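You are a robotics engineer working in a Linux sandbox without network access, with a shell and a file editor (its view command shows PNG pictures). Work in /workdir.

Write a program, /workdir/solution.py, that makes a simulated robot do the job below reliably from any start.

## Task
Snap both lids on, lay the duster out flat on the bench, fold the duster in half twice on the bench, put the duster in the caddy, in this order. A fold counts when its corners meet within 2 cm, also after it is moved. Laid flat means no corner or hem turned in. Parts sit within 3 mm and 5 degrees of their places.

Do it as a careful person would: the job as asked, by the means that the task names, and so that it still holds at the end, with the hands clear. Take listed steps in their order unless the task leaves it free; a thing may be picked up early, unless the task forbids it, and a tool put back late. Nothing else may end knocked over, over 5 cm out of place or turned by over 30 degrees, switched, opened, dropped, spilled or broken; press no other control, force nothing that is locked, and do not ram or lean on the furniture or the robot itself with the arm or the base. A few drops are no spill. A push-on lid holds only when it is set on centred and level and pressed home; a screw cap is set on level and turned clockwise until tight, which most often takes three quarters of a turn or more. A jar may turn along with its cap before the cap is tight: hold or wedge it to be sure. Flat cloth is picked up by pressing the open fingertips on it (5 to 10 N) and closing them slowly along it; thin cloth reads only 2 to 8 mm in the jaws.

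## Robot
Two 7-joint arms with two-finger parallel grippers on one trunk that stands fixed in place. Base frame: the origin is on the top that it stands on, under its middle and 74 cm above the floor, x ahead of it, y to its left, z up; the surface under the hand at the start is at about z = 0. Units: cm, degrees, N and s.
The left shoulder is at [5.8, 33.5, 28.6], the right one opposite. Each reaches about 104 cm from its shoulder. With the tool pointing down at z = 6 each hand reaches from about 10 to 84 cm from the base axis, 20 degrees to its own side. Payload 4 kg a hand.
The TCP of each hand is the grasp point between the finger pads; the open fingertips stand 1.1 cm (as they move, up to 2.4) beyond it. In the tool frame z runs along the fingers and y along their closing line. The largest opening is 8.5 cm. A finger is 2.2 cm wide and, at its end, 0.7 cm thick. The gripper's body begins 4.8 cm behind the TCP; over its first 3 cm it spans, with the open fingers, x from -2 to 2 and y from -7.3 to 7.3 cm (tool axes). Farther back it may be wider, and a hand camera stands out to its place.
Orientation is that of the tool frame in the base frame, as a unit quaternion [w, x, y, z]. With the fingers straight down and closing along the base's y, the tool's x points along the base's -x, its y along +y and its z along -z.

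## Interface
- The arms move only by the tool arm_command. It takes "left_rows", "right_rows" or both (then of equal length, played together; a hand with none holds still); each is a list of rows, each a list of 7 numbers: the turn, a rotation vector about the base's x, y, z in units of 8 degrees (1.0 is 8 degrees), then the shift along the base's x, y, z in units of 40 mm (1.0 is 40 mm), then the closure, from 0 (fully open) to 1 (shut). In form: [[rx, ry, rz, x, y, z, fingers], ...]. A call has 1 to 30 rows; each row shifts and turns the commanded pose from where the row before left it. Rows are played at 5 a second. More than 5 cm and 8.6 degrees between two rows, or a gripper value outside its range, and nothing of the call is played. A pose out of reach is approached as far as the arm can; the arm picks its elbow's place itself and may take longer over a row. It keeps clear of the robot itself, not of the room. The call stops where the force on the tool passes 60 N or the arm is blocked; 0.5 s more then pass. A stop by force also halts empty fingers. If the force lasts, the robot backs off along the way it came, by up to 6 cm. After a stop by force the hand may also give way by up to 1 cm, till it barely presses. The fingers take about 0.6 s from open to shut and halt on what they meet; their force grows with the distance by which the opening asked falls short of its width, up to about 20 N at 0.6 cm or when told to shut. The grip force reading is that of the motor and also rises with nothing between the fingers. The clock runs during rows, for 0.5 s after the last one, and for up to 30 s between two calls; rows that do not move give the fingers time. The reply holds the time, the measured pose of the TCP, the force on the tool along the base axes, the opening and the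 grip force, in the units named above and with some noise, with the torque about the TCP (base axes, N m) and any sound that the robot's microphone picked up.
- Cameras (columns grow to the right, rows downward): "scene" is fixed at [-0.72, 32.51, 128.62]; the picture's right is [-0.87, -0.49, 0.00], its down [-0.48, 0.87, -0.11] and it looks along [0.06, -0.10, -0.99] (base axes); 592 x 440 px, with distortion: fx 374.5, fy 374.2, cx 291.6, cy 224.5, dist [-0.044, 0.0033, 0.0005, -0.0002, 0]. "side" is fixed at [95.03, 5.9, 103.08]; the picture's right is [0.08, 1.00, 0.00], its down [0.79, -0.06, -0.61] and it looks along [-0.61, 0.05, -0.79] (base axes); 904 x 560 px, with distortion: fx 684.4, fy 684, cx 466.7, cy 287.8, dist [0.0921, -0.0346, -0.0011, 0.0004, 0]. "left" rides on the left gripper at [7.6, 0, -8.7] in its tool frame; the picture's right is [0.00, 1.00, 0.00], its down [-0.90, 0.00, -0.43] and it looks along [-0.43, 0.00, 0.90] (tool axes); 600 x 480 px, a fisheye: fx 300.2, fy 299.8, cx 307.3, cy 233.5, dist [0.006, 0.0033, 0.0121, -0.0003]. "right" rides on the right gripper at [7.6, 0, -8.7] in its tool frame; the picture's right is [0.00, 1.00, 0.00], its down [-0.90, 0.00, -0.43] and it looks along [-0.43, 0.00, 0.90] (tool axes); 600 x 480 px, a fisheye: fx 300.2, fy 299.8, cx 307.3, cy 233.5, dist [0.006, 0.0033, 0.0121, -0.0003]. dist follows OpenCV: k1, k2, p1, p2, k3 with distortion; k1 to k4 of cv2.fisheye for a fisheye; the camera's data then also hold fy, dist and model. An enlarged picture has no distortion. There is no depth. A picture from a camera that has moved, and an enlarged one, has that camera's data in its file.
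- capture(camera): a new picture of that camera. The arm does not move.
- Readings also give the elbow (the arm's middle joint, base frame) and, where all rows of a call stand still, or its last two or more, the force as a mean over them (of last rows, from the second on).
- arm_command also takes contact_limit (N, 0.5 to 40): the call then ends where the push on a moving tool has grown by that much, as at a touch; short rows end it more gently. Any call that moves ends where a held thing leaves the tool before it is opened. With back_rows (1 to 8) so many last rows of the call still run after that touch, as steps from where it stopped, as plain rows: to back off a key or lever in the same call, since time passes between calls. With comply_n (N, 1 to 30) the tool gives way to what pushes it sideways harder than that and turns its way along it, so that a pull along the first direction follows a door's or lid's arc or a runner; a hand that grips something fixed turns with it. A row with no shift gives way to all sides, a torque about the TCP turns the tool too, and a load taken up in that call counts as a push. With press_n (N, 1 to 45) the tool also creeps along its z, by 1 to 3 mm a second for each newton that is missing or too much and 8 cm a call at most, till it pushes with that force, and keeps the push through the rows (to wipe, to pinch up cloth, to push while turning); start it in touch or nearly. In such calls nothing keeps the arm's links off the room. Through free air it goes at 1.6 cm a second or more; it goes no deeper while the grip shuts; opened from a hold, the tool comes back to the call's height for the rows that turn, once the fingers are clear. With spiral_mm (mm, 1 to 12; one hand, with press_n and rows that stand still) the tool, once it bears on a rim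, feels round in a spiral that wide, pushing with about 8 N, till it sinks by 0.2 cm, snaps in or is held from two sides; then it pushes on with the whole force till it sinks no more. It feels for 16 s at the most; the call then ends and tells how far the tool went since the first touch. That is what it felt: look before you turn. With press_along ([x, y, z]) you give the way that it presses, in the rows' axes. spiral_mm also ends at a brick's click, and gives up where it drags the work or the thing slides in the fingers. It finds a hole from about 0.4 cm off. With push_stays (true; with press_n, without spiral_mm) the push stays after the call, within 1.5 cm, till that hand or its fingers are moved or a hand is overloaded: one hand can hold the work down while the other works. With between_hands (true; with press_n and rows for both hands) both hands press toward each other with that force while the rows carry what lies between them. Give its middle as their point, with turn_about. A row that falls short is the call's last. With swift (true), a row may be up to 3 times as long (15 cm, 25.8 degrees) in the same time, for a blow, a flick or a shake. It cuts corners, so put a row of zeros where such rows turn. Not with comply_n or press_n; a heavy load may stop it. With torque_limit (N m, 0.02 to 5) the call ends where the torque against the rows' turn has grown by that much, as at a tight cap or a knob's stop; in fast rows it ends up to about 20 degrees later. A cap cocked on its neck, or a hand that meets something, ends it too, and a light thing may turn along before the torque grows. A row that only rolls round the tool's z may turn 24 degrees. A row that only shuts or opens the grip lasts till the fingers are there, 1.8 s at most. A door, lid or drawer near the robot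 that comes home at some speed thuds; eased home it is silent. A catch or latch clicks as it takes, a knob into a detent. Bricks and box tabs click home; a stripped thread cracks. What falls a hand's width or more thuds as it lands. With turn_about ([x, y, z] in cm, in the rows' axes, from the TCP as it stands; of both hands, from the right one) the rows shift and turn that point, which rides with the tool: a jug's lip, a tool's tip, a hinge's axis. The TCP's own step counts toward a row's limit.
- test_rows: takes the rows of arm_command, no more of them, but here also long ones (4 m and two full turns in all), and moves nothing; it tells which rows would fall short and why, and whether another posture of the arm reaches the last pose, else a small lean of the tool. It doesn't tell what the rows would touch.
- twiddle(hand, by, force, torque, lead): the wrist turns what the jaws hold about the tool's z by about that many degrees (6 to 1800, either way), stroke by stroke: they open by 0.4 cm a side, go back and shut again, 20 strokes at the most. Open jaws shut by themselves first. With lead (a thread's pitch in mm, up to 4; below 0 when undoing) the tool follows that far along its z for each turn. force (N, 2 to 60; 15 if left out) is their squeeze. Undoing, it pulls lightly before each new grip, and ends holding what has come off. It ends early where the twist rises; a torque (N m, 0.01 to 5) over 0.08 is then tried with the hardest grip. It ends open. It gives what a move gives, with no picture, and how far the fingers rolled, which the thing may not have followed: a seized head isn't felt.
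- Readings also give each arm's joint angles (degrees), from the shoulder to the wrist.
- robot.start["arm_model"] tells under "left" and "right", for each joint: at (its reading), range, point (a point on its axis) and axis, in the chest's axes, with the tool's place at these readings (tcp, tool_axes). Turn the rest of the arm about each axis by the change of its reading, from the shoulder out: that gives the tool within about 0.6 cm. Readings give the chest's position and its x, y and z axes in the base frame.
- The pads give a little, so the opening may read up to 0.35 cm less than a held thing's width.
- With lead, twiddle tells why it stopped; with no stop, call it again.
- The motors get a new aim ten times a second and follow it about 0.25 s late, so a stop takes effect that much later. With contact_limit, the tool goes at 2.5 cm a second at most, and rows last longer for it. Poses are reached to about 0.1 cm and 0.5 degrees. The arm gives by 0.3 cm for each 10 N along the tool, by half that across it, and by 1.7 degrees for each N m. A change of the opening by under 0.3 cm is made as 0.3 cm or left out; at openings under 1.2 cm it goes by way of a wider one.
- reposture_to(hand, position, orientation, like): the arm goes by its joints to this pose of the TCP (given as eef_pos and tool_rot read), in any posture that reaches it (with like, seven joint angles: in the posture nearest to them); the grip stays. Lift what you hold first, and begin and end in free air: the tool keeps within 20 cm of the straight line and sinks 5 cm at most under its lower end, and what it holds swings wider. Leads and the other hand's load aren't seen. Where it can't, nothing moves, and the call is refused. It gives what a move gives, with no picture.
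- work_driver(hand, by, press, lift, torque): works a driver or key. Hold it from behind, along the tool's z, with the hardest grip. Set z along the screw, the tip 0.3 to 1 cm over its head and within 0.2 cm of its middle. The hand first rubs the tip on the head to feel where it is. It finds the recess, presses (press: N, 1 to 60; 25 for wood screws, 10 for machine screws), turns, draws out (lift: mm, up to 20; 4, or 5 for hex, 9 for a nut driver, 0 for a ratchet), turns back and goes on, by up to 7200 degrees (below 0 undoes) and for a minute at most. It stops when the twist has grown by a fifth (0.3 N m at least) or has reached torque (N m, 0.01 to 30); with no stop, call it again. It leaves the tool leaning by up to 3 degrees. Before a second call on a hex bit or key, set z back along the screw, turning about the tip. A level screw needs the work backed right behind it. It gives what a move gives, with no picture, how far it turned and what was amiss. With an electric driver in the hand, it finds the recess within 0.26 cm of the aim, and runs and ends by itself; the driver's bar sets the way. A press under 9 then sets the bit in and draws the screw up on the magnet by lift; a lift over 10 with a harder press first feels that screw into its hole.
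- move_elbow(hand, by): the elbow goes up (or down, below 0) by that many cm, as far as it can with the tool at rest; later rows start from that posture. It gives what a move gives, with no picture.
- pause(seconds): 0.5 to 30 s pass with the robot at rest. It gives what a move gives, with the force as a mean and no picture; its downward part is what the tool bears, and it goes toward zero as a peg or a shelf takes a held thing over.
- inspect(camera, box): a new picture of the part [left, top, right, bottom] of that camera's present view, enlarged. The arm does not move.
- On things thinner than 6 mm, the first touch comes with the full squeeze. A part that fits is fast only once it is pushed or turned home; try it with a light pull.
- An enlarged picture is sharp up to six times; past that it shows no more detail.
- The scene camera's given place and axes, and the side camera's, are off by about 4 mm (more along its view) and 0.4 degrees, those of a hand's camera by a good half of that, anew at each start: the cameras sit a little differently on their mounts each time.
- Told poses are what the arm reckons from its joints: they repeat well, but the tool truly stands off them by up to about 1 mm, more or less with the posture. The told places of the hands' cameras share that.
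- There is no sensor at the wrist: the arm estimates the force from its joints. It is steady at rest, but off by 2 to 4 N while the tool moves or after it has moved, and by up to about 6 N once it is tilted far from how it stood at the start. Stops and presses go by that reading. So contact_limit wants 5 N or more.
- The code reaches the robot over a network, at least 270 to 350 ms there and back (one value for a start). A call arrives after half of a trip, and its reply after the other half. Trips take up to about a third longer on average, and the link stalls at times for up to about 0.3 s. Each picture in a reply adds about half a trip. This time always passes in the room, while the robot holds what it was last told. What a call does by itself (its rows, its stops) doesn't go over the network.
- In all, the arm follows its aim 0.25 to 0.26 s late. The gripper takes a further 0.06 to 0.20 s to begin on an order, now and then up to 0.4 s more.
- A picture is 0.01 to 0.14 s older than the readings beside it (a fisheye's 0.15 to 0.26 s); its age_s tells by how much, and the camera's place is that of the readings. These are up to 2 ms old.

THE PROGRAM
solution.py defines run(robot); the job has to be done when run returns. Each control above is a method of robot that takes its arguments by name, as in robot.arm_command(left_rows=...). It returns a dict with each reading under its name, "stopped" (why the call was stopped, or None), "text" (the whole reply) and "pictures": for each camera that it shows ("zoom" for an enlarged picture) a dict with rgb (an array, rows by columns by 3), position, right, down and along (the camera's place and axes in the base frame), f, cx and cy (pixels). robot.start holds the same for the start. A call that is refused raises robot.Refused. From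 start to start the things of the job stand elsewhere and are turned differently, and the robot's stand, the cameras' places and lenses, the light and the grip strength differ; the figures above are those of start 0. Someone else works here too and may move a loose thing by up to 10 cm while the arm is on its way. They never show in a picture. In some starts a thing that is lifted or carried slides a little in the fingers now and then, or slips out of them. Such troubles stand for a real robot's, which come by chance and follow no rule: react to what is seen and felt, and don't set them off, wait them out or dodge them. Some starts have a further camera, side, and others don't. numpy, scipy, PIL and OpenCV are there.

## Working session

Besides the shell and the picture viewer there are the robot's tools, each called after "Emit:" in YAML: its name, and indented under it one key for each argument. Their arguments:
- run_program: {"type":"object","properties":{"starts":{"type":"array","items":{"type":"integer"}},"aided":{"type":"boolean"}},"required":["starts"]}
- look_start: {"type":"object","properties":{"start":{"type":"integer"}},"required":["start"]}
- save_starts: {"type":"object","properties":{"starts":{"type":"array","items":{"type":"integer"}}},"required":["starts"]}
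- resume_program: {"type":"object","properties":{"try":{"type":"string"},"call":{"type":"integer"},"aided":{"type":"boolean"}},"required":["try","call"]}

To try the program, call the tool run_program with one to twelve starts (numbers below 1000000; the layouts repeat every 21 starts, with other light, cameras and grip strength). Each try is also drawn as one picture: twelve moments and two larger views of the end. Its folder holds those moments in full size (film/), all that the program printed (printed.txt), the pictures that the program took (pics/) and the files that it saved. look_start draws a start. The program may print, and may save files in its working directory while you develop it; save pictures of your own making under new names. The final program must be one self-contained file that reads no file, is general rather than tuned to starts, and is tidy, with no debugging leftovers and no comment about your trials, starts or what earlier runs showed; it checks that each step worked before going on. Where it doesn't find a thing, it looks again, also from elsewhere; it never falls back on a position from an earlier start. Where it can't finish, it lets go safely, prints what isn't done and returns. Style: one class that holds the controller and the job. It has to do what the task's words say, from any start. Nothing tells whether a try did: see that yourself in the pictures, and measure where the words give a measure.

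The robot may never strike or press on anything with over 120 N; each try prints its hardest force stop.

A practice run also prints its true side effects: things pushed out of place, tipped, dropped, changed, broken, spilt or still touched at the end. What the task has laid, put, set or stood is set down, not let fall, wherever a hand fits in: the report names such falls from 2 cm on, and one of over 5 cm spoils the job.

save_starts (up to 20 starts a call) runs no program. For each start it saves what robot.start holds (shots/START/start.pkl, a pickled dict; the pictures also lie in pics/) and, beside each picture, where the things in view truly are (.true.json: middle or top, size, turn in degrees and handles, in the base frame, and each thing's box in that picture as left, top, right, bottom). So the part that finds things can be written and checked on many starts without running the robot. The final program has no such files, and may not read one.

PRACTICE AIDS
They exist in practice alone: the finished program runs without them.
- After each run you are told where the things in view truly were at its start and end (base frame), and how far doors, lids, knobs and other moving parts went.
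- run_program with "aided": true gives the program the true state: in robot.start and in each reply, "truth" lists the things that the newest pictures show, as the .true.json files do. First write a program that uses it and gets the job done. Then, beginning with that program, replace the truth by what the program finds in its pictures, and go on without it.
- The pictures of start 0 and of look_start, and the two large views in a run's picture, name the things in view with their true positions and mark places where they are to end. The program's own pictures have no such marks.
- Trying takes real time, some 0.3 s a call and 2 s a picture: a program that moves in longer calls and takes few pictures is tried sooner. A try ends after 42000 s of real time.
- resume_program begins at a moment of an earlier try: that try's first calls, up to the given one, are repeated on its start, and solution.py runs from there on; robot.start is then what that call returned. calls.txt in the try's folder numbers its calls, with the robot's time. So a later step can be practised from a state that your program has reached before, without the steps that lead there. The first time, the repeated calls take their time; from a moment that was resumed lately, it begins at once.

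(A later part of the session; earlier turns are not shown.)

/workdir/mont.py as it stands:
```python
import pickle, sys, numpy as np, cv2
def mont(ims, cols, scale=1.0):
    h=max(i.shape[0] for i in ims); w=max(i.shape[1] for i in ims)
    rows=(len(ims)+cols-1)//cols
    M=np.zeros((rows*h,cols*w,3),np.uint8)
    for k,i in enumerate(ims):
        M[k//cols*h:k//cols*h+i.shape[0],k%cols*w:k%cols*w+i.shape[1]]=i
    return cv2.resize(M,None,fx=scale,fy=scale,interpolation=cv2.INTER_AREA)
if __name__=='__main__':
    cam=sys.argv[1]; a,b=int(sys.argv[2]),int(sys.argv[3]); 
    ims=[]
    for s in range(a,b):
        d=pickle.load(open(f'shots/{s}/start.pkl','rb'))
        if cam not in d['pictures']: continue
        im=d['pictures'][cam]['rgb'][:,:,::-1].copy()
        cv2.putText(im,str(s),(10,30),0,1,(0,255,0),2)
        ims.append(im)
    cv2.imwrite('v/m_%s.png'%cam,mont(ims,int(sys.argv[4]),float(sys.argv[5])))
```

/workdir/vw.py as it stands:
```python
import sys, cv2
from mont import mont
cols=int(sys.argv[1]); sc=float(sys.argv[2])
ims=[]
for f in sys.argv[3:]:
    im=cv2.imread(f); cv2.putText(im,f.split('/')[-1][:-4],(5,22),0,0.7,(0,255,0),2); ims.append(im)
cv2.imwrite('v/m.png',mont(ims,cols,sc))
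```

```bash
cd /workdir && for n in 027 028; do grep -E '^(VARIANT|GAPS|PINCH|FEAS)' runs/${n}_start13/log.txt | cut -c1-150; done; python3 vw.py 4 0.8 runs/02[78]_start13/p0*.png
```

```text
VARIANT {'two': True, 'a': 1.3, 'opening': 7.5, 'way': -15}
FEASIBLE True
PINCH {'left': (6, 1.03, 35.3), 'right': (6, 0.55, 27.4)}
GAPS pinch along [-0.7  0.9  0.2 -0.4] across [ 0.3  0.1 -0.1 -0.2] z [0.5 0.6 0.1 0.2] top 5.8 max 1.6
GAPS hang along [-1.1 -2.6  2.2  1.6] across [ 0.3 -0.2 -0.1 -0. ] z [3.7 6.6 2.9 3.3] top 14.8 max 6.1
GAPS laid along [-0.4  1.1 -0.2 -0.5] across [ 0.6  0.  -0.3 -0.3] z [1.  1.3 0.7 0.9] top 4.8 max 1.7
GAPS open along [-0.4  0.4  0.1 -0.1] across [ 0.6  0.7 -0.7 -0.6] z [1.1 1.3 0.7 0.9] top 3.4 max 1.5
GAPS end along [-0.3  0.4  0.1 -0.1] across [ 0.6  0.7 -0.6 -0.6] z [1.2 1.3 0.7 0.9] top 3.8 max 1.5
VARIANT {'two': False, 'a': 1.3, 'opening': 7.5, 'aside': 3.5, 'way': -15}
PINCH {'right': (0, 0.73, 35.9)}
GAPS pinch along [-0.5  1.  -0.  -0.5] across [ 0.5  0.  -0.2 -0.3] z [0.5 0.8 0.1 0.2] top 6.5 max 1.7
GAPS hang along [-0.5 -0.7  0.7  0.5] across [ 0.5 -0.  -0.4 -0.1] z [3.8 5.7 2.8 3.1] top 14.8 max 3.2
GAPS laid along [-0.3  1.3 -0.7 -0.3] across [ 0.7  0.1  0.4 -1.3] z [2.8 2.3 0.9 2.6] top 5.1 max 2.5
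GAPS open along [-0.3  1.1 -0.5 -0.3] across [ 0.7  0.1  0.6 -1.4] z [2.8 2.4 0.8 2.3] top 4.6 max 2.4
GAPS end along [-0.4  1.1 -0.3 -0.4] across [ 0.8  0.   0.5 -1.3] z [2.2 2.2 0.7 1.9] top 4.7 max 2.1
```

View /workdir/v/m.png

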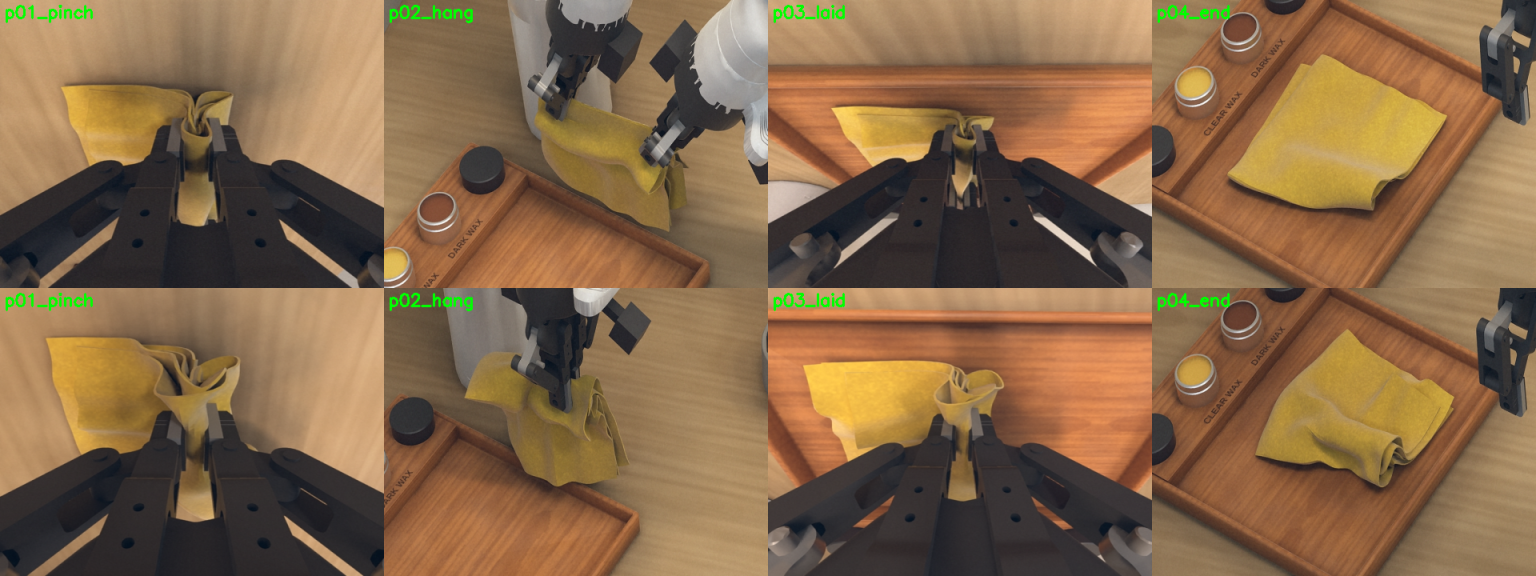

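```bash
cd /workdir && grep '^  \.' runs/027_start13/log.txt | cut -c1-150 | sed -n '2p;8,9p'; ls runs/027_start13/film; python3 vw.py 2 1.0 runs/027_start13/p02_hang.png shots/18/pics/000_side.png shots/18/pics/000_scene.png runs/027_start13/film/08*.png
```

```text
  . t=288.3 (5s) L [39.9, 18.7, 2.5] y-90 l6 F[1, 0, 2] w7.52 g0.7 R [39.8, 6.8, 2.4] y-270 l6 F[0, 1, 1] w7.44 g0.1 
  . t=303.1 (94s) L [20.1, -16.4, 13.6] y-105 l36 F[-1, -6, -2] w0.97 g31.6 R [17.2, -27.6, 13.7] y-285 l22 F[3, 8, 3] w0.55 g27.5 
  . t=306.8 (127s) L [32.7, -20.2, 4.0] y-105 l18 F[-2, -2, 0] w0.97 g30.9 R [29.3, -31.6, 3.9] y-285 l6 F[-1, 6, 6] w0.55 g27.3 
00_281s.png
01_281s.png
02_296s.png
03_296s.png
04_296s.png
05_296s.png
06_312s.png
07_312s.png
08_312s.png
09_312s.png
10_319s.png
11_319s.png
```

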